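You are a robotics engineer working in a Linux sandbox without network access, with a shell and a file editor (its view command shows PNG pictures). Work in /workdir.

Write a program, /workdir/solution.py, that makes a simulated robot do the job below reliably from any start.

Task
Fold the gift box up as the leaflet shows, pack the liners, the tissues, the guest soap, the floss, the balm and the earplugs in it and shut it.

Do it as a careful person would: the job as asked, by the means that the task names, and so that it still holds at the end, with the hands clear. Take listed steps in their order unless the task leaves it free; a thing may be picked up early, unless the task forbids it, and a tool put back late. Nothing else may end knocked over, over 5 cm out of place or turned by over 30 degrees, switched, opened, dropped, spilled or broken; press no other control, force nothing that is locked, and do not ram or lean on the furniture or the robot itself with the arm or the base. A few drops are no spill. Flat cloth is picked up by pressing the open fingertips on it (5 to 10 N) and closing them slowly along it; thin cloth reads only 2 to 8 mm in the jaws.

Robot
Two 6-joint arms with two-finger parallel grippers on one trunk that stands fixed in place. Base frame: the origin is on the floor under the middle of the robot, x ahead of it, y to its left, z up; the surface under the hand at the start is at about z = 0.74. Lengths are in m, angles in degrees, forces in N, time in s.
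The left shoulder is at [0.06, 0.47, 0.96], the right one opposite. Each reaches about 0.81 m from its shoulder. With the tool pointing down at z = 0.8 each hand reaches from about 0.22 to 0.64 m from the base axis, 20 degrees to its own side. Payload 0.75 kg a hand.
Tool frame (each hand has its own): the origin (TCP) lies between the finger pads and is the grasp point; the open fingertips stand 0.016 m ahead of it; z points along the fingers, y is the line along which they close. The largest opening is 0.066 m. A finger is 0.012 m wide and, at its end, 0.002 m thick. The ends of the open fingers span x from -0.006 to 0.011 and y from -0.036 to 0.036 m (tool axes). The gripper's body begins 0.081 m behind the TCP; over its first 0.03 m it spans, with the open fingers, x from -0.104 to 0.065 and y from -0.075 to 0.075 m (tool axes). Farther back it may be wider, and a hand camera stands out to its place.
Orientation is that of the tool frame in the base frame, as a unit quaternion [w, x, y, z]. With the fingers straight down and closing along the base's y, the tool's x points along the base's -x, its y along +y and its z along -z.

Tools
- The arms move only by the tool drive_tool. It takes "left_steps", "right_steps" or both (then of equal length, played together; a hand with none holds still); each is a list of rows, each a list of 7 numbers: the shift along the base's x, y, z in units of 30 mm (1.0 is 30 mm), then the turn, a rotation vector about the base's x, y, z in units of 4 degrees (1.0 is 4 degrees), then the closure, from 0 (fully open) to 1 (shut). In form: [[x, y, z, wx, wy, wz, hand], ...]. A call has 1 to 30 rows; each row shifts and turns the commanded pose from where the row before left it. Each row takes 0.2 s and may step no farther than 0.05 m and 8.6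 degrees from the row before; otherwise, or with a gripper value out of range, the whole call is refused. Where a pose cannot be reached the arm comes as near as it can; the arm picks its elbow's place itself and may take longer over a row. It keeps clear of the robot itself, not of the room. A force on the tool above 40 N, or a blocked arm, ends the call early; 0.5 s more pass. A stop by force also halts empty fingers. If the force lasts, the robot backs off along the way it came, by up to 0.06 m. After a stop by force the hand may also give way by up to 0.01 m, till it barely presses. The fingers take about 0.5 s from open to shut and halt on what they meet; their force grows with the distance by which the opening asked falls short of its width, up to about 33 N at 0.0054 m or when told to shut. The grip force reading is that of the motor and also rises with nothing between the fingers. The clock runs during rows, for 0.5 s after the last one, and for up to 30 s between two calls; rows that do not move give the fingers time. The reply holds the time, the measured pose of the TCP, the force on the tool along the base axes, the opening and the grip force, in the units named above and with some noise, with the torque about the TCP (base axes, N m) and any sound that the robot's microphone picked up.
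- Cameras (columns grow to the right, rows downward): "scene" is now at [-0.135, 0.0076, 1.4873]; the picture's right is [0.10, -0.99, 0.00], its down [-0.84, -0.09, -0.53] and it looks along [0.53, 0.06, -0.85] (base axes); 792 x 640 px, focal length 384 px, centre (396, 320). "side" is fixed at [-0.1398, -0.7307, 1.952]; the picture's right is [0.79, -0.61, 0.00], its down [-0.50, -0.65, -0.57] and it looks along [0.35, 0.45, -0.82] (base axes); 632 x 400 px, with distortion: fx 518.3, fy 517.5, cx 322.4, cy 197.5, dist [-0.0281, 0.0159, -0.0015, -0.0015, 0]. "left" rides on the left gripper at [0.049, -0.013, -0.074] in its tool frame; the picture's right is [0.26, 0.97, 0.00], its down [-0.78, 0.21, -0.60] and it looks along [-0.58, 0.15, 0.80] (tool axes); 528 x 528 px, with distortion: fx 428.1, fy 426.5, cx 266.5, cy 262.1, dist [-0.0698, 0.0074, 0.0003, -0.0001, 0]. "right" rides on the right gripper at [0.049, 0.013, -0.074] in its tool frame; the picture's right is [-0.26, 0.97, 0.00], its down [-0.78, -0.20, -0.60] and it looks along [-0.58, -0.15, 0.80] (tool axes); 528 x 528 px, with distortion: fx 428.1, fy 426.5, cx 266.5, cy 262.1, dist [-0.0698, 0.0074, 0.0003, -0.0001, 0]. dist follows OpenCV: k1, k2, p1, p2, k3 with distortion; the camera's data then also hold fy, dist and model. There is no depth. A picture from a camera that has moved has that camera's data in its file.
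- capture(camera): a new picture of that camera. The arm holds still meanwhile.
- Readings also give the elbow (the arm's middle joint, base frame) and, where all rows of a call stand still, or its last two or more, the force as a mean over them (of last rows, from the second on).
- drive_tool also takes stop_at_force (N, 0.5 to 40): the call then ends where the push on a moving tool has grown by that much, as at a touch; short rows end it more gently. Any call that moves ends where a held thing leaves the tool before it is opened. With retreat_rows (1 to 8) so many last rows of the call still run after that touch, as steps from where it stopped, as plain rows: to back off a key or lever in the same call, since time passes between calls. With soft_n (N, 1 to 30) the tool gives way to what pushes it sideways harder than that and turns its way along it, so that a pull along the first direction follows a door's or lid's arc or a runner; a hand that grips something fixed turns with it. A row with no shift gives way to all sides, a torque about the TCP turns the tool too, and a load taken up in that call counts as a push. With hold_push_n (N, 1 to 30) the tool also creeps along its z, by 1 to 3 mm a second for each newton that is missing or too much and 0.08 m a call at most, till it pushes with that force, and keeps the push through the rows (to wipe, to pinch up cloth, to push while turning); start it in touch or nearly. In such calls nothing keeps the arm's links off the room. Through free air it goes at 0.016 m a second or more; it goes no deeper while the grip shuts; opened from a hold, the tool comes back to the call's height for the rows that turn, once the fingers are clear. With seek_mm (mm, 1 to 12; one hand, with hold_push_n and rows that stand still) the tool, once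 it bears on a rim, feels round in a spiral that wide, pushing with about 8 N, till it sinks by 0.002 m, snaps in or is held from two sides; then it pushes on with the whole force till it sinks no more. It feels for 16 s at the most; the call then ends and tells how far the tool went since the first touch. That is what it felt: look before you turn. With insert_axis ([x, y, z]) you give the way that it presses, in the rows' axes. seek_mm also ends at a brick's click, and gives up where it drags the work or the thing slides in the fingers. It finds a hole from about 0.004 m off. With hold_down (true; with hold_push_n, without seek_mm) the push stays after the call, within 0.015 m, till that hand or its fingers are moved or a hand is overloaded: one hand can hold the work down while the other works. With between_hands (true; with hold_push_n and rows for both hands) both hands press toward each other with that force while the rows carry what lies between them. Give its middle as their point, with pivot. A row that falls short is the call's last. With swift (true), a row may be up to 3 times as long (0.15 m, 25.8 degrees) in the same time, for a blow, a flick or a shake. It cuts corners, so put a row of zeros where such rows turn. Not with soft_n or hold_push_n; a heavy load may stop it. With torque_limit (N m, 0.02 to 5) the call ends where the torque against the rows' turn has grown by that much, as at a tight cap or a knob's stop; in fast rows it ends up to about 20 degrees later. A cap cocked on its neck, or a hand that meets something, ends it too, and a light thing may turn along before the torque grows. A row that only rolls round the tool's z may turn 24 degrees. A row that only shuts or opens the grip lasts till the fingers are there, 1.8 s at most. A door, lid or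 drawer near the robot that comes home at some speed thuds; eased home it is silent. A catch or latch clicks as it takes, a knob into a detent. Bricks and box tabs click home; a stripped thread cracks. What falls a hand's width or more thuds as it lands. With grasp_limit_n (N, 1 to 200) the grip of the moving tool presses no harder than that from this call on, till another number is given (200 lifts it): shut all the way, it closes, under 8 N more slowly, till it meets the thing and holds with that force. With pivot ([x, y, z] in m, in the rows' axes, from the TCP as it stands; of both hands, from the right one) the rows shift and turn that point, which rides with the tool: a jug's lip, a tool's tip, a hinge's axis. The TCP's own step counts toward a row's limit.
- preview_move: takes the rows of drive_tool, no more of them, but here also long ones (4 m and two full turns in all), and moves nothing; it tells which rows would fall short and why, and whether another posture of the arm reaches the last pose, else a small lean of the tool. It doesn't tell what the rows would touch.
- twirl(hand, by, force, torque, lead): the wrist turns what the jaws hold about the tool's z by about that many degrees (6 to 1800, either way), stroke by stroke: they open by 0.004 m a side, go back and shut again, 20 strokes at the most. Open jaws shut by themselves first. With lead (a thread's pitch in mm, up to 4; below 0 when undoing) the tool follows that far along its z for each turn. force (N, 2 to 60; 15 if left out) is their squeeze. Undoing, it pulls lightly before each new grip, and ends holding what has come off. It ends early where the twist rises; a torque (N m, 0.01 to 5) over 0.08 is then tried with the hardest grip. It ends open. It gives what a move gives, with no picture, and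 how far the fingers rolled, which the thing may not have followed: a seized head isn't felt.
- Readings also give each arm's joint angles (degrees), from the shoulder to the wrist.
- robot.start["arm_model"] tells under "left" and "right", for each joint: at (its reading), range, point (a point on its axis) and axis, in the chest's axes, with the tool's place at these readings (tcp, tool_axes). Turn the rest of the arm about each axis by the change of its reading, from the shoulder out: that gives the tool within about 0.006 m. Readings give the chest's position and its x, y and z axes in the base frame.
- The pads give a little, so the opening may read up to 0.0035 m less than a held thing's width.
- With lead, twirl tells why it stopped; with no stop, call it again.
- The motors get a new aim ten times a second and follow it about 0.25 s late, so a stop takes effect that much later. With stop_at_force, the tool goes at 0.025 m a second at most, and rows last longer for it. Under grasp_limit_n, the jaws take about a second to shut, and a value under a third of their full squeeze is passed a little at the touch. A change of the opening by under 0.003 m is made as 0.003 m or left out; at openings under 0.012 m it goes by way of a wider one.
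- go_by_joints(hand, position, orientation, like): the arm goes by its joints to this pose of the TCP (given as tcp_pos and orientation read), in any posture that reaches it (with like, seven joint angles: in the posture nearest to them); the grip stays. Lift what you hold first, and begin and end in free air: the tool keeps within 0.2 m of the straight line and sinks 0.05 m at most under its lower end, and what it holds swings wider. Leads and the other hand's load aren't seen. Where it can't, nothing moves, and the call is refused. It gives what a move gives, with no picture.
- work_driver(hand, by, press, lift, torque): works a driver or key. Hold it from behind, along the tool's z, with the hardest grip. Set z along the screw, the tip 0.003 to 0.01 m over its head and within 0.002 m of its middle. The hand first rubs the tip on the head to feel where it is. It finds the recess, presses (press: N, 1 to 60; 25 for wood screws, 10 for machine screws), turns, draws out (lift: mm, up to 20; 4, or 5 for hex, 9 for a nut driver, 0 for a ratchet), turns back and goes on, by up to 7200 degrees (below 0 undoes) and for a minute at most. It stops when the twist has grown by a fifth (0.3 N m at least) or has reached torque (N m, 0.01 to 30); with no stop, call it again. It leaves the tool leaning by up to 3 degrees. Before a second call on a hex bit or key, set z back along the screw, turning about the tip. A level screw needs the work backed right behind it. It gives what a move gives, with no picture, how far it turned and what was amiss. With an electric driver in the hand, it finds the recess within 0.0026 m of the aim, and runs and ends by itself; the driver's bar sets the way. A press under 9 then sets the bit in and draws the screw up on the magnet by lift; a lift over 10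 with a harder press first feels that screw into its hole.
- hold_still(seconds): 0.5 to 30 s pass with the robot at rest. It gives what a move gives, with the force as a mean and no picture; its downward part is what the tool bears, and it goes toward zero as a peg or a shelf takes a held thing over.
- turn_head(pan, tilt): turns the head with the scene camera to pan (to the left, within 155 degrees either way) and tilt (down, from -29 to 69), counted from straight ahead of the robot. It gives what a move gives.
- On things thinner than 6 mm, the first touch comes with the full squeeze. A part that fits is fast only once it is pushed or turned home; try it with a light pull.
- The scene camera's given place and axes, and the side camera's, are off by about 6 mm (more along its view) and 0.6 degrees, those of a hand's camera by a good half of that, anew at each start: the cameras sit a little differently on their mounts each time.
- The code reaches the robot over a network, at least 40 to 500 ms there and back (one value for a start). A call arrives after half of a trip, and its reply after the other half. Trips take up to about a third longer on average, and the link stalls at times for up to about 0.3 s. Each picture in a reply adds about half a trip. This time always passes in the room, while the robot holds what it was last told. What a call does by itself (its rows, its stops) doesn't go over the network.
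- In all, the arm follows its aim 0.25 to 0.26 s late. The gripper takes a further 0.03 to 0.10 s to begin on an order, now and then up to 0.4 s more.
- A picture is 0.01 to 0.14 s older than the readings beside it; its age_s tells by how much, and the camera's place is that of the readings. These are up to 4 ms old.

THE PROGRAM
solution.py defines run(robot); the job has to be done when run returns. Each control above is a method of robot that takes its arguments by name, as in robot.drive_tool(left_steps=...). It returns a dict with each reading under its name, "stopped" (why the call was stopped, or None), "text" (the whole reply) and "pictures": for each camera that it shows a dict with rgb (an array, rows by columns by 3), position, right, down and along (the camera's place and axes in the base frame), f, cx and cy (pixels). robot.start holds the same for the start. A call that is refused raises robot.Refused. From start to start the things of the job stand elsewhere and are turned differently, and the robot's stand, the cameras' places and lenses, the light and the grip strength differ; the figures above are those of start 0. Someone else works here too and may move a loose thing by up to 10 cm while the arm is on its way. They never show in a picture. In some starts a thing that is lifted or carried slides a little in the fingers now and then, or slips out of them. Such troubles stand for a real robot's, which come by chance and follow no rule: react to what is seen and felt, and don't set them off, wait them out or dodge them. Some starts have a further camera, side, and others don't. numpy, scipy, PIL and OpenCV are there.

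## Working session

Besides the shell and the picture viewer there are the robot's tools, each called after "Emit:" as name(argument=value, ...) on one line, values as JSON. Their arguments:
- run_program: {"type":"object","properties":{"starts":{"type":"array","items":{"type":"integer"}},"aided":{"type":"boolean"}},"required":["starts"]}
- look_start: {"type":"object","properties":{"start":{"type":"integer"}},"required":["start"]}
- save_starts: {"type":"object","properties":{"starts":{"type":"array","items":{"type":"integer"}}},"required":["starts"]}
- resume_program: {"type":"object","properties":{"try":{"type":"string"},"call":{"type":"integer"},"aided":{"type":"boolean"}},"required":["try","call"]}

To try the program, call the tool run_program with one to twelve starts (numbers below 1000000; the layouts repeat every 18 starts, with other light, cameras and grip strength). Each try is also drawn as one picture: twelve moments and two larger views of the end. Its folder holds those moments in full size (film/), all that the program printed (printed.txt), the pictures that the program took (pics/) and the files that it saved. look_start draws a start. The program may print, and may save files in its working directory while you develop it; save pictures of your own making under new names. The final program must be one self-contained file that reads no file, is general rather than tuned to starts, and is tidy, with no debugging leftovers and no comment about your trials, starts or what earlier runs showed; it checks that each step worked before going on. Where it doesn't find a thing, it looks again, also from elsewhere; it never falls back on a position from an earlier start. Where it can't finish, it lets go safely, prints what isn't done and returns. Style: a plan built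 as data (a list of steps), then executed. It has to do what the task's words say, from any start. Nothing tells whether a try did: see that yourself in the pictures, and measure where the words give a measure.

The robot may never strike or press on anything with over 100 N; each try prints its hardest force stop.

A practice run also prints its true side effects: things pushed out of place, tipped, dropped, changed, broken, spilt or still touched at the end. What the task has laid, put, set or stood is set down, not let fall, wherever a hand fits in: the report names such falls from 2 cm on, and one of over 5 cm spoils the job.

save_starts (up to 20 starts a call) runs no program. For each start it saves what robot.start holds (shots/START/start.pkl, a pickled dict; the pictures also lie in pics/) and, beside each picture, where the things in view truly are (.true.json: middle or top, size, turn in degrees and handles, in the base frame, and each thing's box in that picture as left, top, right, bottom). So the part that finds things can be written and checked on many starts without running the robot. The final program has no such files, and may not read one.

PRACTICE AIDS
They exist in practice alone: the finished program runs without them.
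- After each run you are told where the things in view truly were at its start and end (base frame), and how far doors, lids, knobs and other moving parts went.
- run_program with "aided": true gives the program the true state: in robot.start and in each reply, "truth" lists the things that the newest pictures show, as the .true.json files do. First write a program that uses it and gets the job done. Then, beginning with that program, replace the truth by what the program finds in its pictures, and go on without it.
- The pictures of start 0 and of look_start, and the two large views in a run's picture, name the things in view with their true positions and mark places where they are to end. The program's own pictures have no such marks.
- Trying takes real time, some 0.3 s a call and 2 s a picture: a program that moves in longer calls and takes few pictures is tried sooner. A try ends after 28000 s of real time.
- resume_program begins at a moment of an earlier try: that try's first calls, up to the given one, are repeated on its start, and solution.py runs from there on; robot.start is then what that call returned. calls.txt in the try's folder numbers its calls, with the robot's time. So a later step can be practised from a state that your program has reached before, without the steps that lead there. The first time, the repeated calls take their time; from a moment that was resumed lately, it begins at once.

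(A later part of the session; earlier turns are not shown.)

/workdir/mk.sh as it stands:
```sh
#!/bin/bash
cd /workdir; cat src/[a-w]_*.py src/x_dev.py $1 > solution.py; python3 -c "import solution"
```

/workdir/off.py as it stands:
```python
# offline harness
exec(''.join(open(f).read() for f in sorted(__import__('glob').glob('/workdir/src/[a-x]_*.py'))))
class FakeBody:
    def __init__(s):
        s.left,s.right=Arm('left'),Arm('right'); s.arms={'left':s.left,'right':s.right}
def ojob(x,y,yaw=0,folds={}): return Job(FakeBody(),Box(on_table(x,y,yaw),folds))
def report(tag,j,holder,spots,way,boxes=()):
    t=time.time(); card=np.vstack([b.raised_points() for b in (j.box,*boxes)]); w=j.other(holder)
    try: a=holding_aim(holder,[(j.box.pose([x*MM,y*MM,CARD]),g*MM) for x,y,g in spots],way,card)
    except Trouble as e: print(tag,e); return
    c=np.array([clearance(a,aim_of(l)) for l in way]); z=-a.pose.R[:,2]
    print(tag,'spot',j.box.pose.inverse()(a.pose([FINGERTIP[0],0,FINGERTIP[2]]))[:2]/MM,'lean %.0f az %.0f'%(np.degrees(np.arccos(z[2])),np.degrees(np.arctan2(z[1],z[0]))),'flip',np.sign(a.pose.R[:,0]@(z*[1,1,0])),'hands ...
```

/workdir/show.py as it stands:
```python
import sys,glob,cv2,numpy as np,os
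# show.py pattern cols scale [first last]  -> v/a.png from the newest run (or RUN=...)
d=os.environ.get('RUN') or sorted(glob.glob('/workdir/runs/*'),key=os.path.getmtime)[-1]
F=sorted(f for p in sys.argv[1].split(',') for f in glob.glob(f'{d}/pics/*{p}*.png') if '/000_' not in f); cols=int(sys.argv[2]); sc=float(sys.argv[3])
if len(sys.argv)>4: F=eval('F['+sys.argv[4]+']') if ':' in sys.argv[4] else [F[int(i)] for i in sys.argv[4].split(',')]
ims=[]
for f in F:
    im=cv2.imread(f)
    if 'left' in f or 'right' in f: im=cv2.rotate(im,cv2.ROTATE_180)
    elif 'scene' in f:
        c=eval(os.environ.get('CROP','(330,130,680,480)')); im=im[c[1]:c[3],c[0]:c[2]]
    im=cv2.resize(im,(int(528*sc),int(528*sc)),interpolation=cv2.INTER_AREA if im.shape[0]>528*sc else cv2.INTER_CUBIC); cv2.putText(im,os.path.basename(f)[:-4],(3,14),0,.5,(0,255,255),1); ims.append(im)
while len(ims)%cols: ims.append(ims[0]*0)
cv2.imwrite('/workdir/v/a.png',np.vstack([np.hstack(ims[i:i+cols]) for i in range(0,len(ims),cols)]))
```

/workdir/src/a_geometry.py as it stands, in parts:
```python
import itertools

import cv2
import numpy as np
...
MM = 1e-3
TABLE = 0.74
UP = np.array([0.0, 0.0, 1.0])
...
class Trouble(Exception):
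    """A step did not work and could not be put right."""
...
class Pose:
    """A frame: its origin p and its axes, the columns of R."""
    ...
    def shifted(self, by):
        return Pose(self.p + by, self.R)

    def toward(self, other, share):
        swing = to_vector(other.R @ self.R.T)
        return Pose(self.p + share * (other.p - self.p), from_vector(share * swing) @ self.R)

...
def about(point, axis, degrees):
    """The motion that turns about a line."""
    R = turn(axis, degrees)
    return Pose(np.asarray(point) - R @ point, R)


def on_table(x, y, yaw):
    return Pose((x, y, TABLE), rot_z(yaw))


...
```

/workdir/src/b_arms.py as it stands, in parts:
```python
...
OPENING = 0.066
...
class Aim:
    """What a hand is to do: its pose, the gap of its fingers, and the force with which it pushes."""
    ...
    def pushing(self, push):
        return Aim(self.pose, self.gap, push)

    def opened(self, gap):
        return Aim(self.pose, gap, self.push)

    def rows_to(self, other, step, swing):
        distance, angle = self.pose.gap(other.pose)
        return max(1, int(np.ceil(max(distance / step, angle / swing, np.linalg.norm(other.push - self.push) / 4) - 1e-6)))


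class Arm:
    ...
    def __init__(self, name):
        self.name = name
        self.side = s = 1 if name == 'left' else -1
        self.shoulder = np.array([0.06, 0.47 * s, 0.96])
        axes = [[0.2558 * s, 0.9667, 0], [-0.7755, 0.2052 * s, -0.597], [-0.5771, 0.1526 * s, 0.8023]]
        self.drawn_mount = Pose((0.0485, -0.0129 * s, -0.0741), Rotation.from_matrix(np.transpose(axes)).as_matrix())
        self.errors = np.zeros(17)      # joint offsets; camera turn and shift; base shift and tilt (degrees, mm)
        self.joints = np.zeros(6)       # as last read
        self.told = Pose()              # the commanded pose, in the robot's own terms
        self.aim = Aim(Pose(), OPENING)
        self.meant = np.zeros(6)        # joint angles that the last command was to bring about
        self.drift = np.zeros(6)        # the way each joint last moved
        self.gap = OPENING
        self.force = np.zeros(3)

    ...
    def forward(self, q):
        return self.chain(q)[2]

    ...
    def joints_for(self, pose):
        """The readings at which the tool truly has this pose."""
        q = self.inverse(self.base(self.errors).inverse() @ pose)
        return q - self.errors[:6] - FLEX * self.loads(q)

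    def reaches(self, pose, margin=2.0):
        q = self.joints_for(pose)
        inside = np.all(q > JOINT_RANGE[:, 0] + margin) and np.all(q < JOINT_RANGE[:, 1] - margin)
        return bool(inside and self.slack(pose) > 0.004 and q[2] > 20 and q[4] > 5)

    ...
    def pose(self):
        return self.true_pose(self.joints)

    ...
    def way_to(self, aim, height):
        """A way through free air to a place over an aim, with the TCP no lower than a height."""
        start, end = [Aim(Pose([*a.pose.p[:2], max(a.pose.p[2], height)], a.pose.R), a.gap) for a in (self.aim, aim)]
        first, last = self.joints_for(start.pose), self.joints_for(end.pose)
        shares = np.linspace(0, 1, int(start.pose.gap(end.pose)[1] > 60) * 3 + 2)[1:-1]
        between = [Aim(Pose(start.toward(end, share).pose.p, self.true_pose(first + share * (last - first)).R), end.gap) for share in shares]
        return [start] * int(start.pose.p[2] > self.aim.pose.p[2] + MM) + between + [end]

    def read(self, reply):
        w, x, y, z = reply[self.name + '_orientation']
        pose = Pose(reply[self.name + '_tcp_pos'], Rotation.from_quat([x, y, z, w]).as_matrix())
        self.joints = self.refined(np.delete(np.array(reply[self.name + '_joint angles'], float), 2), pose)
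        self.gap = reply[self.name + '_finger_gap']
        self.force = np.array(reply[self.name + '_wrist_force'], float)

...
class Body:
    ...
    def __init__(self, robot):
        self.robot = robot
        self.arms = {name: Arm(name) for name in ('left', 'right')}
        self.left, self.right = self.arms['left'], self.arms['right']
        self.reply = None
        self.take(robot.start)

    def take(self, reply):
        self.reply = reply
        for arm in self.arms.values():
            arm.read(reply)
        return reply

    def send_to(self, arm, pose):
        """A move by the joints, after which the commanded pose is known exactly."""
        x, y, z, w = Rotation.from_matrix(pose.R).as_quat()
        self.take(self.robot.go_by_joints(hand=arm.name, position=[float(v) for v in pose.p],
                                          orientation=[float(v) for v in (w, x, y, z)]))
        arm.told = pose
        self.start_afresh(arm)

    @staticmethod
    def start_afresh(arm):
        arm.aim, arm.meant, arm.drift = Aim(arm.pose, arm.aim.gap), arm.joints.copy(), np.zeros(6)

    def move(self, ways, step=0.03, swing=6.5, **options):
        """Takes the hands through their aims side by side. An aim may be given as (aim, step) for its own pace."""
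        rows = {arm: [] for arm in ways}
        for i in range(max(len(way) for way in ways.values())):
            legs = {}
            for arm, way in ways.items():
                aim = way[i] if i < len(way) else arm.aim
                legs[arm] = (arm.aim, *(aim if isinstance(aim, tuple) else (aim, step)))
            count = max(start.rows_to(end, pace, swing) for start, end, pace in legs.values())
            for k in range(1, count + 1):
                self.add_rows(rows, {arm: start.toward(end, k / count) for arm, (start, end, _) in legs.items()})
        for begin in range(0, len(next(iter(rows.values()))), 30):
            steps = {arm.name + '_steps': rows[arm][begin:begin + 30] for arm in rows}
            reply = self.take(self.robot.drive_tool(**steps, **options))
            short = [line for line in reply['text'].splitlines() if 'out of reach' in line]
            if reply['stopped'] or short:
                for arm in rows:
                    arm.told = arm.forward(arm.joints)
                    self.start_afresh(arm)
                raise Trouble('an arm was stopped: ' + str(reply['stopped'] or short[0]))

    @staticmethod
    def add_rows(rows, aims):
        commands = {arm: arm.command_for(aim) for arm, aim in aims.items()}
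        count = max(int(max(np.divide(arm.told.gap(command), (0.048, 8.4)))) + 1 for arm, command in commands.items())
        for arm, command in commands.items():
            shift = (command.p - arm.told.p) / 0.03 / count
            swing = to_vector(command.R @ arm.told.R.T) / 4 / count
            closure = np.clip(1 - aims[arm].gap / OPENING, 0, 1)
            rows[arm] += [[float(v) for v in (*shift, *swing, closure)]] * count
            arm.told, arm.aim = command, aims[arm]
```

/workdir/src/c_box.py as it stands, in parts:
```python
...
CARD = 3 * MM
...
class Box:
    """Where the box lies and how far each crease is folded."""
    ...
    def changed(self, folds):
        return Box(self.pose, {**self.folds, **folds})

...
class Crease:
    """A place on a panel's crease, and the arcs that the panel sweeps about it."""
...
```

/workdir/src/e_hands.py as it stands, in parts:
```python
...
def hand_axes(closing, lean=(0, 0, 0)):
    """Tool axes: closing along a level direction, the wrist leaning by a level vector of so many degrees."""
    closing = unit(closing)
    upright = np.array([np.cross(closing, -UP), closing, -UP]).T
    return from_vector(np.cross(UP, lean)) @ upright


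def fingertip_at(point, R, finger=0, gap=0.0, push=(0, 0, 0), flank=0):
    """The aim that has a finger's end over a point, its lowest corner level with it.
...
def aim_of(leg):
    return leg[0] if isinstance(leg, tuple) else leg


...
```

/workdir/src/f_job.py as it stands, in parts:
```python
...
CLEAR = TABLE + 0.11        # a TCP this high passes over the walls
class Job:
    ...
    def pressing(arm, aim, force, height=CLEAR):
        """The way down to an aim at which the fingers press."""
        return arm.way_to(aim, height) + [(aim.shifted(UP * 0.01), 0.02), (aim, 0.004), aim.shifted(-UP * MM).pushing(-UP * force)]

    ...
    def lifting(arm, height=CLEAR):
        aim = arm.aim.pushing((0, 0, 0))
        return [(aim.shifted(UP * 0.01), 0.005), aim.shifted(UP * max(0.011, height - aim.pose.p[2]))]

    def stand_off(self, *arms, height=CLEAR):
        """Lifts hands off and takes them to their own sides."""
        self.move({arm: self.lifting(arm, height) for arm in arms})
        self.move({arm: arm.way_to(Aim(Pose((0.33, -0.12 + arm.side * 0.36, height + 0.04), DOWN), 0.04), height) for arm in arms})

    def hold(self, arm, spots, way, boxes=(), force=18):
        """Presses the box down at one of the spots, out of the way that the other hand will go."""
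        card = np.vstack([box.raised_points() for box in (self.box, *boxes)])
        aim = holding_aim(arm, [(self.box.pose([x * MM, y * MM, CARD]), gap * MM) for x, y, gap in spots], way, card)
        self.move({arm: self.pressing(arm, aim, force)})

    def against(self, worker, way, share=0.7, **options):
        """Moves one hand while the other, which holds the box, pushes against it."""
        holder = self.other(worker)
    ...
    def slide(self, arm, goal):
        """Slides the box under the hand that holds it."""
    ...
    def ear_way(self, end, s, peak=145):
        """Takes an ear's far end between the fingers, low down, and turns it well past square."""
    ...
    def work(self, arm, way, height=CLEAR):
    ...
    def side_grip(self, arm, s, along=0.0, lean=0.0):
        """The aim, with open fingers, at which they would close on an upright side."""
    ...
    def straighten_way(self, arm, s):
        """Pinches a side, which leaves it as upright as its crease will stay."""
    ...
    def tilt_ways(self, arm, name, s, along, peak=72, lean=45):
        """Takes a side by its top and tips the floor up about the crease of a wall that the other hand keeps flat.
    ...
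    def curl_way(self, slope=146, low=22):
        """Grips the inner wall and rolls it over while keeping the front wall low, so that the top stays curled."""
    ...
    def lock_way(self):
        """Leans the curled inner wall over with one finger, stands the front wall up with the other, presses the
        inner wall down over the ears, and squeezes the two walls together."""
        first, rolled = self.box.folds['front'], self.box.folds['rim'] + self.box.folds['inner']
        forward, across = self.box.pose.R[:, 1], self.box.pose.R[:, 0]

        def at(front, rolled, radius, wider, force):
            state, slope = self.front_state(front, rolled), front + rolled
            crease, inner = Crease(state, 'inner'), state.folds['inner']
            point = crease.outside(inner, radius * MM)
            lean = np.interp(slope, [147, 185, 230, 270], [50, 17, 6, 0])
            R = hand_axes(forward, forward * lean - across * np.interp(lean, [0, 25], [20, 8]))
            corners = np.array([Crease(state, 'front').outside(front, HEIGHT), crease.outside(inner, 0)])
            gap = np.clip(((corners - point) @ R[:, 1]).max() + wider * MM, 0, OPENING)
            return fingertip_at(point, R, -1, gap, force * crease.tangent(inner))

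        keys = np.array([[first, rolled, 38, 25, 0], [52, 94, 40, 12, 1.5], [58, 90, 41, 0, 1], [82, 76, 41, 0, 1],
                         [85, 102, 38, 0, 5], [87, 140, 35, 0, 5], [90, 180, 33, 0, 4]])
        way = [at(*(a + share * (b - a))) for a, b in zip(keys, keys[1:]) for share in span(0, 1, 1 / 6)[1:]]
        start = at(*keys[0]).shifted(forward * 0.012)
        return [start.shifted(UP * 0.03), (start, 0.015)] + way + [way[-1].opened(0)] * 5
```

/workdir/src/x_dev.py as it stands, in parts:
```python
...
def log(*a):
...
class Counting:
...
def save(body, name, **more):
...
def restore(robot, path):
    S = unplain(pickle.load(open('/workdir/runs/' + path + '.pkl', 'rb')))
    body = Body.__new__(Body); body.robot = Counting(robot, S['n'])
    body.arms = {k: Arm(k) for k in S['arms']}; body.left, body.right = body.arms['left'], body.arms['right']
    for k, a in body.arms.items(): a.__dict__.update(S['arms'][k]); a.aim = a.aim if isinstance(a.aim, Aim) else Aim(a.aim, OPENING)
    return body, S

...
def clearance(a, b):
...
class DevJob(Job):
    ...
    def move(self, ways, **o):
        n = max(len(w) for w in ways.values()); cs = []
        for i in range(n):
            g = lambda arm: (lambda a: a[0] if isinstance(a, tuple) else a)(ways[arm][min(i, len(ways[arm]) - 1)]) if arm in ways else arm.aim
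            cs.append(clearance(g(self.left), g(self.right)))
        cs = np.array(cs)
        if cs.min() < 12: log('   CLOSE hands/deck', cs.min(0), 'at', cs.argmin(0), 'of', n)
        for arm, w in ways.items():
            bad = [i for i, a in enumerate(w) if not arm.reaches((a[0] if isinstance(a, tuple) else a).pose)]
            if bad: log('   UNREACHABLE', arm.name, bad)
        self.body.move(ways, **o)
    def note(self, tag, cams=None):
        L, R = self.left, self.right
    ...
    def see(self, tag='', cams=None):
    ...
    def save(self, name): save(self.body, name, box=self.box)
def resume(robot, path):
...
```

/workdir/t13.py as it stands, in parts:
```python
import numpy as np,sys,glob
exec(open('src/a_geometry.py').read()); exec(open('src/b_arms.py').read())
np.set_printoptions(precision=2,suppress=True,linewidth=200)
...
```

```bash
cd /workdir && python3 - <<'E'
import re
s=open('src/b_arms.py').read()
a=s.index("    def move(self, ways, step=0.03")
b=s.index("    @staticmethod\n    def add_rows")
new='''    def move(self, ways, step=0.03, swing=6.5, **options):
        """Takes the hands through their aims side by side. An aim may be given as (aim, step) for its own pace."""
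        stages, last = [], {arm: arm.aim for arm in ways}
        for i in range(max(len(way) for way in ways.values())):
            legs = {}
            for arm, way in ways.items():
                aim = way[i] if i < len(way) else last[arm]
                legs[arm] = (last[arm], *(aim if isinstance(aim, tuple) else (aim, step)))
            count = max(start.rows_to(end, pace, swing) for start, end, pace in legs.values())
            stages += [{arm: start.toward(end, k / count) for arm, (start, end, _) in legs.items()} for k in range(1, count + 1)]
            last = stages[-1]
        for _ in range(4):
            stages = self.play(stages, options)
            if not stages:
                return
        raise Trouble('the card keeps slipping from the fingers')

    def play(self, stages, options):
        """Drives through the stages. Gives those that are left where the fingers merely lost touch with something."""
        rows, owners = {arm: [] for arm in stages[0]}, []
        for i, stage in enumerate(stages):
            owners += [i] * self.add_rows(rows, stage)
        for begin in range(0, len(owners), 30):
            reply = self.take(self.robot.drive_tool(**{arm.name + '_steps': rows[arm][begin:begin + 30] for arm in rows}, **options))
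            why = reply['stopped'] or next((line for line in reply['text'].splitlines() if 'out of reach' in line), None)
            if why:
                self.stops.append(why)
                for arm in rows:
                    arm.told, arm.sure = arm.forward(arm.joints), False
                    self.start_afresh(arm)
                row = re.search(r'row (\\d+)', why)
                if not row or 'left the tool' not in why:
                    raise Trouble('an arm was stopped: ' + why)
                return stages[owners[min(begin + int(row.group(1)) - 1, len(owners) - 1)]:]
        return []

'''
s=s[:a]+new+s[b:]
s=s.replace("            arm.told, arm.aim = command, aims[arm]\n","            arm.told, arm.aim = command, aims[arm]\n        return count\n")
s=s.replace("        self.reply = None\n","        self.reply, self.stops = None, []\n")
s=s.replace("        self.aim = Aim(Pose(), OPENING)\n","        self.sure = False               # whether that pose is known exactly\n        self.aim = Aim(Pose(), OPENING)\n")
s=s.replace("        arm.told = pose\n","        arm.told, arm.sure = pose, True\n")
open('src/b_arms.py','w').write(s)
s=open('src/a_geometry.py').read().replace("import itertools\n","import itertools\nimport re\n"); open('src/a_geometry.py','w').write(s)
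s=open('src/x_dev.py').read()
s=s.replace("body.robot = Counting(robot, S['n'])","body.robot = Counting(robot, S['n']); body.stops = []")
s=s.replace("        self.body.move(ways, **o)\n","        n = len(self.body.stops)\n        try: self.body.move(ways, **o)\n        finally:\n            for w in self.body.stops[n:]: log('   STOP', w[:150])\n")
s+='''
def errs(j): log('   err', *[(a.pose.p - a.aim.pose.p) / MM for a in (j.left, j.right)])
'''
open('src/x_dev.py','w').write(s)
E
tail -5 src/b_arms.py
cat > exp.py <<'E'
def run(robot):
    j=resume(robot,'040_start16/sides'); L,R=j.left,j.right
    j.cams=('scene',)
    for s in (1,-1):
        j.hold(L,[(-s*20,55,60),(-s*30,102,60)],j.ear_way('back',s)); j.work(R,j.ear_way('back',s)); j.see('ear'); j.stand_off(L,R); errs(j)
    for s in (1,-1):
        j.hold(L,[(-s*55,158,60),(-s*72,165,35)],j.ear_way('front',s)); j.work(R,j.ear_way('front',s)); j.see('ear'); j.stand_off(L,R); errs(j)
    j.see('all'); j.save('ears')
    a,b=j.tilt_ways(R,'front',1,-.01); cr=Crease(j.box,'front')
    boxes=[Box(about(cr.origin,cr.axis,-t)@j.box.pose,{**j.box.folds,'front':t}) for t in (25,50,72)]
    j.hold(L,[(0,106,24)],a,boxes); j.work(R,a); j.stand_off(L); j.move({R:b}); j.see('tilt',('scene','right')); j.save('tilt')
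    w=j.curl_way(); j.move({R:R.way_to(aim_of(w[0]),TABLE+.11)}); j.move({R:w}); j.see('curl',('scene','right')); j.save('curl')
E
./mk.sh exp.py
```

```text
            swing = to_vector(command.R @ arm.told.R.T) / 4 / count
            closure = np.clip(1 - aims[arm].gap / OPENING, 0, 1)
            rows[arm] += [[float(v) for v in (*shift, *swing, closure)]] * count
            arm.told, arm.aim = command, aims[arm]
        return count
```

Emit:
resume_program(try="040_start16", call=224, aided=true)

```text
start 16: the program ran to its end; ended at 823 s after 47 calls; force stops 0; side effects: none; picture: runs/041_start16/film.png
truly, at the start (base frame, m): gift box middle [0.339, -0.138, 0.741], turned -178.0 degrees; liners middle [0.446, 0.136, 0.757], turned -178.0 degrees; gift box inside top [0.339, -0.139, 0.743], turned -178.0 degrees; tissues middle [0.365, 0.212, 0.757], turned -174.0 degrees; guest soap middle [0.444, 0.214, 0.754], turned 178.0 degrees; floss middle [0.29, 0.132, 0.752], turned 87.0 degrees; balm middle [0.368, 0.134, 0.753], turned 102.0 degrees; earplugs middle [0.288, 0.21, 0.756], turned -176.0 degrees; gift box front wall middle [0.336, -0.036, 0.741], turned to -0.0 degrees (shut 90.0, open 0.0); gift box wall top middle [0.336, -0.008, 0.741], turned to -0.0 degrees (shut 90.0, open 0.0); gift box inner wall middle [0.335, 0.02, 0.741], turned to -0.0 degrees (shut 90.0, open 0.0); gift box left front ear middle [0.463, -0.032, 0.741], turned to -0.0 degrees (shut 90.0, open 0.0); goods tray middle [0.367, 0.173, 0.746], turned 92.0 degrees; gift box right front ear middle [0.21, -0.039, 0.741], turned to -0.0 degrees (shut 90.0, open 0.0); gift box left side middle [0.466, -0.134, 0.741], turned to 0.0 degrees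 (shut 90.0, open 0.0); gift box right side middle [0.213, -0.141, 0.741], turned to 0.0 degrees (shut 90.0, open 0.0)
truly, at the end (base frame, m): gift box middle [0.357, -0.208, 0.742], turned -177.0 degrees; liners middle [0.446, 0.136, 0.757], turned -178.0 degrees; gift box inside top [0.357, -0.209, 0.743], turned -177.0 degrees; tissues middle [0.365, 0.212, 0.757], turned -174.0 degrees; guest soap middle [0.444, 0.214, 0.754], turned 178.0 degrees; floss middle [0.29, 0.132, 0.752], turned 87.0 degrees; balm middle [0.368, 0.134, 0.753], turned 102.0 degrees; earplugs middle [0.288, 0.21, 0.756], turned -176.0 degrees; gift box inner wall middle [0.35, -0.079, 0.79], turned to 59.5 degrees (shut 90.0, open 0.0); gift box wall top middle [0.35, -0.083, 0.764], turned to 3.3 degrees (shut 90.0, open 0.0); gift box front wall middle [0.352, -0.108, 0.752], turned to 24.8 degrees (shut 90.0, open 0.0); gift box right front ear middle [0.277, -0.131, 0.769], turned to 75.3 degrees (shut 90.0, open 0.0); gift box left front ear middle [0.426, -0.127, 0.768], turned to 81.8 degrees (shut 90.0, open 0.0); goods tray middle [0.367, 0.173, 0.746], turned 92.0 degrees; gift box right side middle [0.253, -0.213, 0.767], turned to 83.8 degrees (shut 90.0, open 0.0); gift box left side middle [0.459, -0.202, 0.767], turned to 87.8 degrees (shut 90.0, open 0.0)
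truly, parts that move: gift box front wall turns from 90 (shut) to 0 (open) degrees: -0 at the start, -0.2 to 67.9 on the way, 24.8 at the end; gift box wall top turns from 90 (shut) to 0 (open) degrees: -0 at the start, -0.3 to 12.8 on the way, 3.3 at the end; gift box inner wall turns from 90 (shut) to 0 (open) degrees: -0 at the start, -0 to 112.1 on the way, 59.5 at the end; gift box left front ear turns from 90 (shut) to 0 (open) degrees: -0 at the start, -10.3 to 146.3 on the way, 81.8 at the end; gift box right front ear turns from 90 (shut) to 0 (open) degrees: -0 at the start, -21.1 to 134 on the way, 75.3 at the end; gift box left side turns from 90 (shut) to 0 (open) degrees: 0 at the start, 0 to 88.5 on the way, 87.8 at the end; gift box right side turns from 90 (shut) to 0 (open) degrees: 0 at the start, 0 to 146.8 on the way, 83.8 at the end; gift box lid flap turns from 90 (shut) to 0 (open) degrees: 0.2 at the start, 0.2 to 0.2 on the way, 0.2 at the end
```

```bash
cd /workdir && ./lg
```

```text
ear call 229 box [ 358.8 -218. ] 0.6 tilt 0 {'back ear+': 77.0, 'front ear-': -11.6, 'side+': 78.8, 'side-': 85.9, 'front ear+': -10.3}
   err [-1.  -0.6 -0.4] [0.1 1.6 0.7]
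ear call 236 box [ 356.9 -213.1] 0.7 tilt 0 {'back ear-': 67.2, 'front ear+': -10.3, 'side+': 78.8, 'side-': 82.1, 'front ear-': -11.5}
   err [-2.4  1.7 -0.8] [1.9 0.9 0.5]
ear call 243 box [ 355.8 -212. ] 0.9 tilt 0 {'front ear-': -11.5, 'front ear+': 82.1, 'side+': 80.6, 'side-': 82.1, 'back ear+': 76.8}
   err [-1.6  0.1  0.2] [-0.2 -0.  -1. ]
   CLOSE hands/deck [44  6] at [12  1] of 41
ear call 251 box [ 355.1 -208.9] 1.0 tilt 0 {'front ear-': 75.4, 'front ear+': 81.9, 'side-': 82.2, 'side+': 80.6, 'back ear-': 67.1}
   err [-2.1  1.6  0.2] [1.5 1.  0.1]
all call 255 box [ 352.  -204.7] 1.2 tilt 0 {'back ear-': 67.1, 'back ear+': 76.8}
saved ears at call 255
tilt call 266 box [ 356.9 -204.7] 2.2 tilt 0 {'side+': 88.2, 'back ear+': 76.7, 'front ear+': 82.2, 'front': 30.2, 'rim': 0.6}
saved tilt at call 266
curl call 271 box [ 357.  -207.7] 3.1 tilt 0 {'inner': 59.5, 'rim': 3.3, 'front': 24.8, 'front ear-': 75.3, 'front ear+': 81.8, 'side-': 83.8, 'side+': 87.8}
saved curl at call 271
```

```bash
cd /workdir && for r in 033 035; do sed -n '/^def run/,$p' runs/${r}_start16/solution.py; cat runs/${r}_start16/log.txt; done
```

```text
def run(robot):
    j=resume(robot,'032_start16/tilt'); L,R=j.left,j.right
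    j.cams=('scene',); j.stand_off(L)
    w=j.curl_way(); j.move({R:R.way_to(aim_of(w[0]),TABLE+.09)}); j.move({R:w[:14]}); j.note('gripped'); j.move({R:w[14:-6]}); j.note('curled'); j.move({R:w[-6:]}); j.stand_off(R,height=TABLE+.14); j.see('curl',('scene','right')); j.save('curl')
    j.hold(R,[(0,-45,50),(0,-55,35)],[L.aim]); j.slide(R,on_table(.335,-.13,0)); j.see('C'); j.save('C')
   gripped t 522 L [-1.1  1.   0.1] [ 5.7 -4.9 -1.8] 40 R [2.3 1.4 7.7] [ 6.5 12.4  1.2] 2 []
      call 202 box [ 361.7 -216.6] 6.1 tilt 0 {'inner': 26.8, 'rim': 13.9, 'front': 34.6, 'front ear-': 74.1, 'front ear+': 78.2, 'side-': 72.8, 'side+': 78.0}
   curled t 526 L [-1.   1.3  0.5] [ 5.  -4.3 -2. ] 40 R [ 1.7 -0.1  1.9] [1.  2.6 7.3] 2 []
      call 204 box [ 360.2 -220.3] 6.6 tilt 0 {'inner': 109.4, 'front': 26.0, 'rim': 10.6, 'front ear-': 80.8, 'side-': 73.9, 'side+': 78.0, 'back ear-': 70.9}
curl call 209 box [ 360.  -222.7] 6.3 tilt 0 {'back ear-': 70.8, 'back ear+': 77.3}
saved curl at call 209
C call 213 box [ 337.2 -137.4] 5.6 tilt 0 {'back ear+': 77.0, 'back ear-': 70.5, 'side-': 74.0, 'side+': 77.6, 'front': 30.6, 'front ear+': 77.6, 'front ear-': 74.0}
saved C at call 213
def run(robot):
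    j=resume(robot,'033_start16/C'); L,R=j.left,j.right
    j.cams=('scene',); j.box=j.box.changed({'inner':58,'rim':1})
    w=j.lock_way()
    j.move({R:j.lifting(R,TABLE+.03)}); j.move({R:j.pressing(R,fingertip_at(j.box.pose([0,-.045,CARD]),hand_axes(j.box.pose.R[:,0],-j.box.pose.R[:,1]*28),gap=.04),18,TABLE+.03)})
    j.move({L:L.way_to(aim_of(w[0]),TABLE+.1)})
    j.against(L,w[:8]); j.note('52,94')
    j.against(L,w[8:20]); j.note('82,76')
    j.against(L,w[20:26]); j.note('85,102')
    j.against(L,w[26:32]); j.note('87,140')
    j.against(L,w[32:38]); j.note('180')
    j.against(L,w[38:]); j.note('pinch'); log(j.body.reply['text'][-300:])
    a=L.aim.opened(.04).pushing((0,0,0))
    j.move({L:[a]*4+[a.shifted(UP*.08)]}); j.see('end',('scene','left')); j.save('locked')
   52,94 t 557 L [-0.3  2.  -1.1] [-4.9 10.2  5.4] 54 R [ 4.  -0.7  0.5] [-3.3 -2.7 18.9] 40 []
      call 218 box [ 336.9 -136.9] 5.8 tilt 0 {'inner': 83.2, 'front': 59.2, 'back ear+': 77.0, 'front ear+': 79.9, 'back ear-': 70.5, 'front ear-': 77.5, 'side+': 76.2, 'side-': 71.9}
   82,76 t 561 L [-0.   2.1 -2.1] [-6.  10.9  4.6] 44 R [ 4.  -0.7  0.5] [-2.9 -1.4 19.5] 40 []
      call 220 box [ 337.2 -136.9] 5.5 tilt 0 {'rim': 2.3, 'inner': 67.4, 'front': 88.0, 'back ear+': 77.0, 'front ear+': 91.4, 'front ear-': 96.4, 'back ear-': 70.5}
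   85,102 t 563 L [ 1.2 -0.2  9.9] [-8.5 19.8 15.9] 40 R [ 4.2 -0.9  0.4] [-3.2 -1.9 18.2] 40 []
      call 222 box [ 337.1 -136.8] 5.6 tilt 0 {'inner': 66.1, 'rim': 8.7, 'front': 93.2, 'back ear+': 77.0, 'front ear+': 101.2, 'back ear-': 70.5, 'front ear-': 106.9}
   87,140 t 565 L [ 3.  -6.6 26.7] [-10.2  15.9  20.5] 27 R [ 4.5 -1.4  0.4] [-7.2 -0.7 17.6] 40 []
      call 224 box [ 337.9 -137.7] 5.7 tilt 0 {'inner': 69.1, 'rim': 6.7, 'front': 98.4, 'back ear+': 77.0, 'back ear-': 70.5, 'front ear+': 126.4, 'front ear-': 128.9, 'side+': 72.3}
   180 t 567 L [  4.6 -12.   38.4] [-7.4 14.6 21.4] 10 R [ 4.6 -1.3  0.4] [-5.2 -2.5 18.1] 40 []
      call 226 box [ 337.9 -137.8] 5.7 tilt 0 {'rim': 7.5, 'inner': 69.0, 'front': 100.9, 'back ear+': 77.0, 'back ear-': 70.5, 'front ear+': 135.4, 'front ear-': 135.5, 'side+': 70.6}
   pinch t 569 L [  4.7 -11.4  37.6] [-6.8 11.3 21.4] 0 R [ 4.6 -1.3  0.4] [-5.6 -2.3 18.9] 40 []
      call 228 box [ 338.1 -137.6] 5.6 tilt 0 {'rim': 7.8, 'inner': 68.8, 'front': 103.7, 'back ear+': 77.0, 'back ear-': 70.5, 'front ear+': 145.5, 'front ear-': 145.5, 'side+': 69.6}
[0.2268, -0.3711, 1.196]
left joints allow a turn about the tool's z of: [250.0, -90.0]
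right joints allow a turn about the tool's z of: [110.0, -230.0]
chest position: [-0.0005, 0.0002, 0.9599]
chest axes: [[1.0, 0.0, 0.0006], [0.0, 1.0, -0.0001], [-0.0006, 0.0001, 1.0]]
head pan, tilt: [7.7, 62.0]
end call 231 box [ 338.  -137.6] 5.6 tilt 0 {'inner': 58.6, 'back ear+': 77.0, 'back ear-': 70.5, 'front': 57.7, 'front ear+': 81.4, 'side+': 71.6, 'front ear-': 82.0, 'side-': 70.7}
saved locked at call 231
```

```bash
cd /workdir && cat > exp.py <<'E'
def run(robot):
    j=resume(robot,'041_start16/curl'); L,R=j.left,j.right
    j.cams=('scene',); j.stand_off(R,height=TABLE+.14)
    for s in (-1,):
        w=j.straighten_way(R,s); j.move({R:R.way_to(aim_of(w[0]),CLEAR)}); j.move({R:w}); j.see('straight')
    j.hold(R,[(0,-45,50),(0,-55,35)],[L.aim]); j.slide(R,on_table(.335,-.13,0)); j.see('C')
    j.move({R:j.lifting(R,TABLE+.03)}); j.move({R:j.pressing(R,fingertip_at(j.box.pose([0,-.045,CARD]),hand_axes(j.box.pose.R[:,0],-j.box.pose.R[:,1]*28),gap=.04),18,TABLE+.03)})
    j.see('C'); j.save('C')
    w=j.lock_way()
    j.move({L:L.way_to(aim_of(w[0]),TABLE+.1)})
    j.against(L,w[:8]); j.note('52,94')
    j.against(L,w[8:20]); j.note('82,76')
    j.against(L,w[20:26]); j.note('85,102')
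    j.against(L,w[26:32]); j.note('87,140')
    j.against(L,w[32:38]); j.note('180')
    j.against(L,w[38:]); j.note('pinch')
    a=L.aim.opened(.04).pushing((0,0,0))
    j.move({L:[a]*4+[a.shifted(UP*.08)]}); j.see('end',('scene','left')); j.save('locked')
E
sed -i 's/\[58, 90, 41, 0, 1\], \[82, 76, 41, 0, 1\],/[58, 90, 41, 0, 1], [78, 76, 41, 0, 1],/; s/\[85, 102, 38, 0, 5\], \[87, 140, 35, 0, 5\]/[82, 102, 38, 0, 5], [85, 140, 35, 0, 5]/' src/f_job.py; ./mk.sh exp.py
```

```text
(no output)
```

Emit:
resume_program(try="041_start16", call=271, aided=true)

```text
start 16: the program ran to its end; ended at 877 s after 29 calls; force stops 0; side effects: care box is still touched; picture: runs/042_start16/film.png
truly, at the start (base frame, m): gift box middle [0.339, -0.138, 0.741], turned -178.0 degrees; liners middle [0.446, 0.136, 0.757], turned -178.0 degrees; gift box inside top [0.339, -0.139, 0.743], turned -178.0 degrees; tissues middle [0.365, 0.212, 0.757], turned -174.0 degrees; guest soap middle [0.444, 0.214, 0.754], turned 178.0 degrees; floss middle [0.29, 0.132, 0.752], turned 87.0 degrees; balm middle [0.368, 0.134, 0.753], turned 102.0 degrees; earplugs middle [0.288, 0.21, 0.756], turned -176.0 degrees; gift box front wall middle [0.336, -0.036, 0.741], turned to -0.0 degrees (shut 90.0, open 0.0); gift box wall top middle [0.336, -0.008, 0.741], turned to -0.0 degrees (shut 90.0, open 0.0); gift box inner wall middle [0.335, 0.02, 0.741], turned to -0.0 degrees (shut 90.0, open 0.0); gift box left front ear middle [0.463, -0.032, 0.741], turned to -0.0 degrees (shut 90.0, open 0.0); goods tray middle [0.367, 0.173, 0.746], turned 92.0 degrees; gift box right front ear middle [0.21, -0.039, 0.741], turned to -0.0 degrees (shut 90.0,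 open 0.0); gift box left side middle [0.466, -0.134, 0.741], turned to 0.0 degrees (shut 90.0, open 0.0); gift box right side middle [0.213, -0.141, 0.741], turned to 0.0 degrees (shut 90.0, open 0.0)
truly, at the end (base frame, m): gift box middle [0.34, -0.134, 0.741], turned -176.0 degrees; liners middle [0.446, 0.136, 0.757], turned -178.0 degrees; gift box inside top [0.34, -0.136, 0.743], turned -176.0 degrees; tissues middle [0.365, 0.212, 0.757], turned -174.0 degrees; floss middle [0.29, 0.132, 0.752], turned 87.0 degrees; balm middle [0.368, 0.134, 0.753], turned 102.0 degrees; earplugs middle [0.288, 0.21, 0.756], turned -176.0 degrees; gift box back wall middle [0.346, -0.236, 0.742], turned to 0.2 degrees (shut 90.0, open 0.0); gift box inner wall middle [0.334, -0.039, 0.804], turned to 71.6 degrees (shut 90.0, open 0.0); gift box left back ear middle [0.421, -0.209, 0.768], turned to 76.1 degrees (shut 90.0, open 0.0); gift box wall top middle [0.333, -0.024, 0.783], turned to 9.2 degrees (shut 90.0, open 0.0); gift box right back ear middle [0.268, -0.223, 0.768], turned to 66.7 degrees (shut 90.0, open 0.0); gift box front wall middle [0.334, -0.042, 0.761], turned to 50.5 degrees (shut 90.0, open 0.0); gift box right front ear middle [0.261, -0.063, 0.768], turned to 84.1 degrees (shut 90.0, open 0.0); gift box left side middle [0.443, -0.128, 0.767], turned to 86.5 degrees (shut 90.0, open 0.0); gift box left front ear middle [0.409, -0.054, 0.768], turned to 84.4 degrees (shut 90.0, open 0.0)
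truly, parts that move: gift box front wall turns from 90 (shut) to 0 (open) degrees: -0 at the start, -0.2 to 90.5 on the way, 50.5 at the end; gift box wall top turns from 90 (shut) to 0 (open) degrees: -0 at the start, -0.3 to 24.6 on the way, 9.2 at the end; gift box inner wall turns from 90 (shut) to 0 (open) degrees: -0 at the start, -0 to 125.6 on the way, 71.6 at the end; gift box left front ear turns from 90 (shut) to 0 (open) degrees: -0 at the start, -10.3 to 146.3 on the way, 84.4 at the end; gift box right front ear turns from 90 (shut) to 0 (open) degrees: -0 at the start, -11.6 to 134 on the way, 84.1 at the end; gift box left side turns from 90 (shut) to 0 (open) degrees: 0 at the start, 0 to 88.5 on the way, 86.5 at the end; gift box right side turns from 90 (shut) to 0 (open) degrees: 0 at the start, 0 to 87.8 on the way, 84.7 at the end; gift box lid flap turns from 90 (shut) to 0 (open) degrees: 0.2 at the start, -0.1 to 0.2 on the way, -0.1 at the end
```

```bash
cd /workdir && ./lg; CROP='(360,150,660,450)' python3 show.py scene 4 0.7 -8:
```

```text
straight call 276 box [ 364.6 -208.2] 2.6 tilt 0 {'side-': 85.8, 'back ear-': 66.9, 'front ear-': 75.2, 'front': 24.5, 'inner': 59.4, 'rim': 3.3}
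C call 281 box [ 338.3 -135.8] 3.2 tilt 0 {'back ear+': 76.3, 'back ear-': 66.7, 'side-': 84.8, 'side+': 87.4, 'front': 28.3, 'front ear+': 81.5, 'front ear-': 75.4}
C call 284 box [ 339.1 -134.6] 3.6 tilt 0 {'back ear+': 76.1, 'back ear-': 66.7, 'side+': 88.1, 'side-': 84.7, 'front ear+': 81.5, 'front': 28.4}
saved C at call 284
   52,94 t 862 L [-2.8  1.3 -2. ] [-5.3  9.3  4.4] 55 R [ 3.1 -1.4  0.5] [-8.7 -4.8 19.9] 40 []
      call 287 box [ 339.7 -134.3] 3.6 tilt 0 {'rim': 6.8, 'inner': 85.2, 'front': 56.4, 'back ear+': 76.2, 'front ear+': 84.4, 'back ear-': 66.7, 'front ear-': 80.9, 'side+': 85.0}
   82,76 t 866 L [-2.3  4.  -2.6] [-5.4 10.4  5.8] 43 R [ 3.2 -1.2  0.5] [-8.5 -4.8 21.4] 40 []
      call 289 box [ 339.8 -134.2] 3.6 tilt 0 {'rim': 4.7, 'inner': 69.7, 'front': 80.5, 'back ear+': 76.1, 'front ear+': 88.0, 'front ear-': 87.2, 'back ear-': 66.7, 'side+': 83.9}
   85,102 t 868 L [-1.5  2.2 -1.2] [-4.8 11.7  5.2] 40 R [ 3.3 -1.1  0.5] [-3.6 -4.3 20.1] 40 []
      call 291 box [ 339.9 -134.2] 3.6 tilt 0 {'inner': 91.3, 'rim': 7.6, 'front': 85.5, 'back ear+': 76.1, 'front ear+': 88.9, 'front ear-': 91.7, 'back ear-': 66.7}
   87,140 t 870 L [-0.8  0.6  6.6] [-7.  12.1 11. ] 28 R [ 3.4 -1.1  0.4] [-3.  -1.2 21.9] 40 []
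      call 293 box [ 339.9 -134.2] 3.6 tilt 0 {'rim': 13.0, 'inner': 112.6, 'front': 89.7, 'back ear+': 76.1, 'front ear+': 89.8, 'front ear-': 89.6, 'back ear-': 66.7, 'side+': 83.8}
   180 t 873 L [ 0.2 -3.3 17.1] [-9.4 14.7 14.9] 21 R [ 3.6 -1.1  0.3] [-3.4 -3.3 23.1] 40 []
      call 295 box [ 339.8 -134.3] 3.6 tilt 0 {'rim': 21.5, 'inner': 120.0, 'front': 89.7, 'back ear+': 76.1, 'front ear-': 89.6, 'front ear+': 89.6, 'back ear-': 66.7}
   pinch t 875 L [ 0.2 -2.2 17.2] [-2.7  0.2 19.8] 16 R [ 3.7 -1.3  0.2] [-3.7 -3.6 22.1] 40 []
      call 297 box [ 339.8 -134.2] 3.6 tilt 0 {'rim': 24.6, 'inner': 125.6, 'front': 90.5, 'back ear+': 76.1, 'front ear-': 90.0, 'front ear+': 90.0, 'back ear-': 66.7}
end call 300 box [ 339.9 -134.2] 3.6 tilt 0 {'inner': 71.6, 'back ear+': 76.1, 'rim': 9.2, 'back ear-': 66.7, 'front': 50.5, 'front ear-': 84.1, 'side+': 86.5, 'front ear+': 84.4}
saved locked at call 300
```

View /workdir/v/a.png

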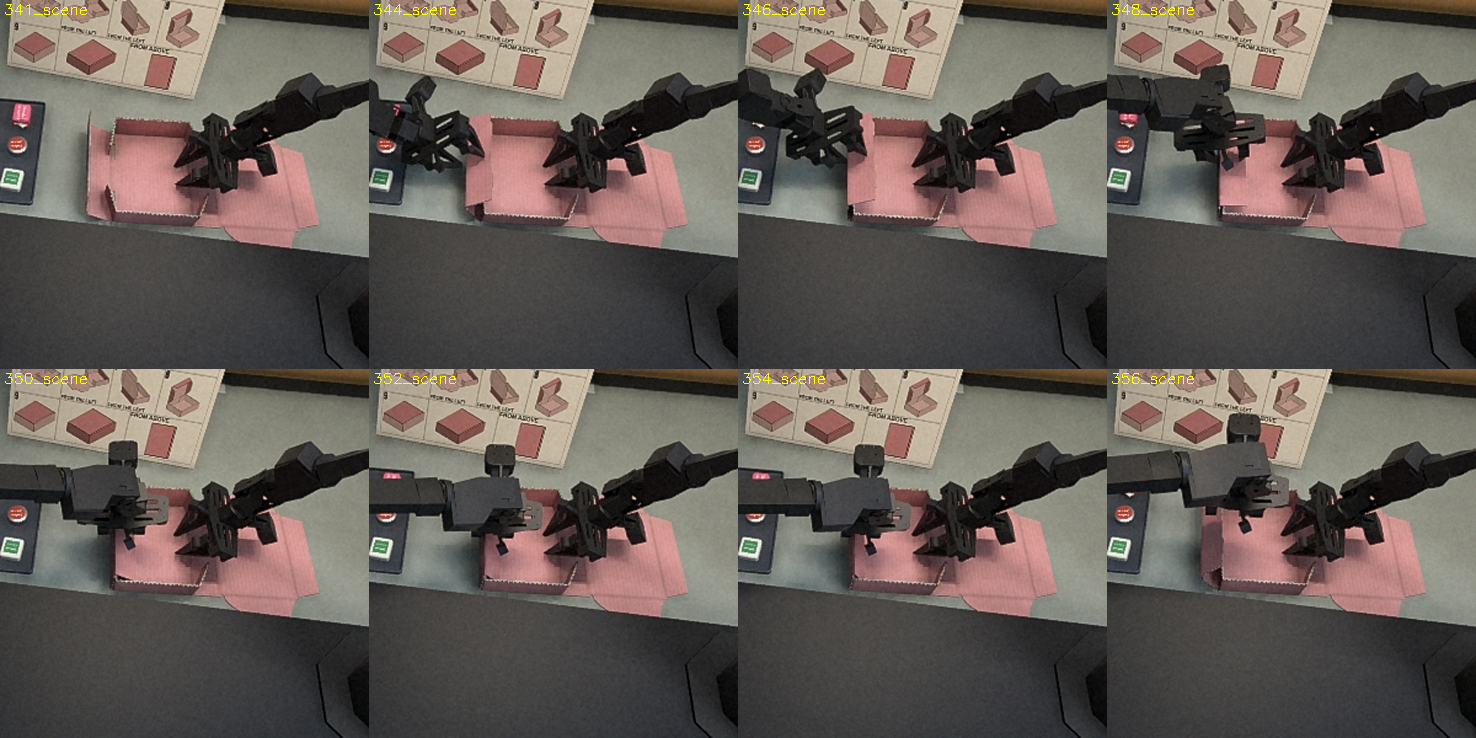

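```bash
cd /workdir && cat > t25.py <<'E'
exec(open('t23.py').read().split("if __name__")[0])
j=ojob(.339,-.134,3,{**F,'front':28,'rim':3,'inner':59}); w=j.lock_way()
for s in (1,-1):
  for lean in (20,28):
    g=j.side_grip(j.right,s,-.045,lean); print(s,lean,j.right.reaches(g.pose),j.right.joints_for(g.pose),[clearance(g,aim_of(w[i])) for i in (20,26,32,37)])
E
python3 t25.py
cat > exp.py <<'E'
def run(robot):
    j=resume(robot,'042_start16/C'); L,R=j.left,j.right
    j.cams=('scene',); j.box=j.box.changed({'front':28,'inner':59,'rim':3})
    w=j.lock_way()
    j.move({L:L.way_to(aim_of(w[0]),TABLE+.1)})
    j.against(L,w[:32]); j.note('87,140'); j.save('half')
    end=w[37]
    def pinch(gap,z,f): return end.opened(gap).shifted(UP*(z-.0188)).pushing(-UP*f)
    j.against(L,[pinch(.034,.026,8),pinch(.034,.02,10),pinch(.030,.016,12),pinch(.026,.012,14),pinch(.022,.010,14),pinch(.018,.008,14)]); j.note('deep')
    j.against(L,[pinch(.014,.008,14),pinch(.01,.008,14)]+[pinch(0,.008,14)]*4); j.note('pinch')
    for k in range(2):
        j.against(L,[pinch(L.gap+.006,.008,14)]*3+[pinch(0,.008,14)]*4); j.note('pinch')
    j.save('pinched')
E
./mk.sh exp.py
```

```text
1 20 True [29.6 35.3 96.7 27.2 42.1 97.3] [(94, 81), (81, 77), (67, 66), (65, 58)]
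1 28 True [26.4 35.2 99.9 41.3 40.8 82.5] [(106, 81), (89, 77), (80, 66), (77, 58)]
-1 20 True [ 48.7  15.2 136.4  45.9  19.4  93.3] [(90, 7), (48, 7), (25, 7), (17, 7)]
-1 28 True [ 44.5  15.8 140.5  78.5  21.1  57.3] [(102, 5), (59, 5), (35, 5), (27, 5)]
```

Emit:
resume_program(try="042_start16", call=284, aided=true)

```text
start 16: the program crashed; ended at 873 s after 7 calls; force stops 1, the hardest at 40 N; side effects: care box is still touched; care box front is still touched; care box inner is still touched; care box left back ear is still touched; picture: runs/043_start16/film.png
truly, at the start (base frame, m): gift box middle [0.339, -0.138, 0.741], turned -178.0 degrees; liners middle [0.446, 0.136, 0.757], turned -178.0 degrees; gift box inside top [0.339, -0.139, 0.743], turned -178.0 degrees; tissues middle [0.365, 0.212, 0.757], turned -174.0 degrees; guest soap middle [0.444, 0.214, 0.754], turned 178.0 degrees; floss middle [0.29, 0.132, 0.752], turned 87.0 degrees; balm middle [0.368, 0.134, 0.753], turned 102.0 degrees; earplugs middle [0.288, 0.21, 0.756], turned -176.0 degrees; gift box front wall middle [0.336, -0.036, 0.741], turned to -0.0 degrees (shut 90.0, open 0.0); gift box wall top middle [0.336, -0.008, 0.741], turned to -0.0 degrees (shut 90.0, open 0.0); gift box inner wall middle [0.335, 0.02, 0.741], turned to -0.0 degrees (shut 90.0, open 0.0); gift box left front ear middle [0.463, -0.032, 0.741], turned to -0.0 degrees (shut 90.0, open 0.0); goods tray middle [0.367, 0.173, 0.746], turned 92.0 degrees; gift box right front ear middle [0.21, -0.039, 0.741], turned to -0.0 degrees (shut 90.0, open 0.0); gift box left side middle [0.466, -0.134, 0.741], turned to 0.0 degrees (shut 90.0, open 0.0); gift box right side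 middle [0.213, -0.141, 0.741], turned to 0.0 degrees (shut 90.0, open 0.0)
truly, at the end (base frame, m): gift box middle [0.34, -0.134, 0.741], turned -176.0 degrees; liners middle [0.446, 0.136, 0.757], turned -178.0 degrees; gift box inside top [0.34, -0.136, 0.743], turned -176.0 degrees; tissues middle [0.365, 0.212, 0.757], turned -174.0 degrees; guest soap middle [0.444, 0.214, 0.754], turned 178.0 degrees; floss middle [0.29, 0.132, 0.752], turned 87.0 degrees; balm middle [0.368, 0.134, 0.753], turned 102.0 degrees; earplugs middle [0.288, 0.21, 0.756], turned -176.0 degrees; gift box wall top middle [0.335, -0.06, 0.794], turned to 36.5 degrees (shut 90.0, open 0.0); gift box inner wall middle [0.336, -0.07, 0.774], turned to 124.3 degrees (shut 90.0, open 0.0); gift box front wall middle [0.335, -0.058, 0.767], turned to 90.4 degrees (shut 90.0, open 0.0); gift box back wall middle [0.346, -0.236, 0.742], turned to 0.3 degrees (shut 90.0, open 0.0); gift box left back ear middle [0.421, -0.209, 0.768], turned to 76.2 degrees (shut 90.0, open 0.0); gift box right front ear middle [0.262, -0.066, 0.768], turned to 89.9 degrees (shut 90.0, open 0.0); gift box right back ear middle [0.268, -0.223, 0.768], turned to 66.7 degrees (shut 90.0, open 0.0); gift box left side middle [0.443, -0.128, 0.767], turned to 86.7 degrees (shut 90.0, open 0.0)
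truly, parts that move: gift box front wall turns from 90 (shut) to 0 (open) degrees: -0 at the start, -0 to 90.4 on the way, 90.4 at the end; gift box wall top turns from 90 (shut) to 0 (open) degrees: -0 at the start, -0 to 36.5 on the way, 36.5 at the end; gift box inner wall turns from 90 (shut) to 0 (open) degrees: -0 at the start, -0 to 124.3 on the way, 124.3 at the end; gift box left front ear turns from 90 (shut) to 0 (open) degrees: -0 at the start, -0 to 90.2 on the way, 89.9 at the end; gift box right front ear turns from 90 (shut) to 0 (open) degrees: -0 at the start, -0 to 96.3 on the way, 89.9 at the end; gift box left side turns from 90 (shut) to 0 (open) degrees: 0 at the start, 0 to 88.1 on the way, 86.7 at the end; gift box right side turns from 90 (shut) to 0 (open) degrees: 0 at the start, 0 to 85.8 on the way, 84.7 at the end; gift box left back ear turns from 90 (shut) to 0 (open) degrees: 76.6 at the start, 76.1 to 76.6 on the way, 76.2 at the end
Traceback (most recent call last):
  File "solution.py", line 1118, in run
    j.against(L,[pinch(.014,.008,14),pinch(.01,.008,14)]+[pinch(0,.008,14)]*4); j.note('pinch')
    ~~~~~~~~~^^^^^^^^^^^^^^^^^^^^^^^^^^^^^^^^^^^^^^^^^^^^^^^^^^^^^^^^^^^^^^^^^
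  File "solution.py", line 806, in against
    self.move({worker: way, holder: counter}, **options)
    ~~~~~~~~~^^^^^^^^^^^^^^^^^^^^^^^^^^^^^^^^^^^^^^^^^^^
  File "solution.py", line 1094, in move
    try: self.body.move(ways, **o)
         ~~~~~~~~~~~~~~^^^^^^^^^^^
  File "solution.py", line 325, in move
    stages = self.play(stages, options)
  File "solution.py", line 345, in play
    raise Trouble('an arm was stopped: ' + why)
<run_path>.Trouble: an arm was stopped: stopped in row 6 (left hand): the force on the tool passed its limit at 40 N (the readings are from after the stop); the commanded pose is now the measured one
```

```bash
cd /workdir && ./lg
```

```text
   87,140 t 869 L [-0.9  0.3  7. ] [-6.3 12.8 10.8] 28 R [ 3.5 -1.2  0.2] [-3.9 -1.9 20.9] 40 []
      call 288 box [ 339.9 -134.2] 3.5 tilt 0 {'rim': 12.4, 'inner': 112.1, 'front': 89.8, 'back ear+': 76.2, 'front ear+': 89.8, 'front ear-': 89.7, 'back ear-': 66.7, 'side+': 83.9}
saved half at call 288
   deep t 871 L [-0.3 -5.  24.2] [-2.8  2.7 34.3] 24 R [ 3.6 -1.1  0.2] [-1.3 -3.4 18.1] 40 []
      call 290 box [ 339.8 -134.2] 3.6 tilt 0 {'rim': 22.3, 'inner': 118.6, 'front': 90.1, 'back ear+': 76.2, 'front ear-': 90.2, 'front ear+': 90.2, 'back ear-': 66.7}
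   STOP stopped in row 6 (left hand): the force on the tool passed its limit at 40 N (the readings are from after the stop); the commanded pose is now the mea
```

```bash
cd /workdir && cat > exp.py <<'E'
def run(robot):
    j=resume(robot,'043_start16/half'); L,R=j.left,j.right
    j.cams=('scene',); j.box=j.box.changed({'front':28,'inner':59,'rim':3})
    w=j.lock_way()
    j.against(L,w[31:26:-1]); j.note('back')
    j.move({R:j.lifting(R,TABLE+.085)})
    for s in (1,-1):
        g=j.side_grip(R,s,-.035,15).shifted(j.box.pose.R[:,0]*-s*.002+UP*.004)
        j.move({R:R.way_to(g,TABLE+.085)+[(g,.015)]+[g.opened(0)]*6}); j.note('pinched side')
        if s>0: j.move({R:[g]*3+j.lifting(R,TABLE+.085)[1:]}); j.note('let go')
    j.save('sides')
    j.move({L:w[27:32]}); j.note('87,140')
    j.move({L:w[32:38]}); j.note('180')
    j.move({L:w[38:]}); j.note('pinch')
    j.save('pinched')
E
sed -i 's/j.move({R:\[g\]\*3+j.lifting(R,TABLE+.085)\[1:\]})/j.move({R:[g]*3+[g.shifted(UP*.06)]})/' exp.py; ./mk.sh exp.py
```

```text
(no output)
```

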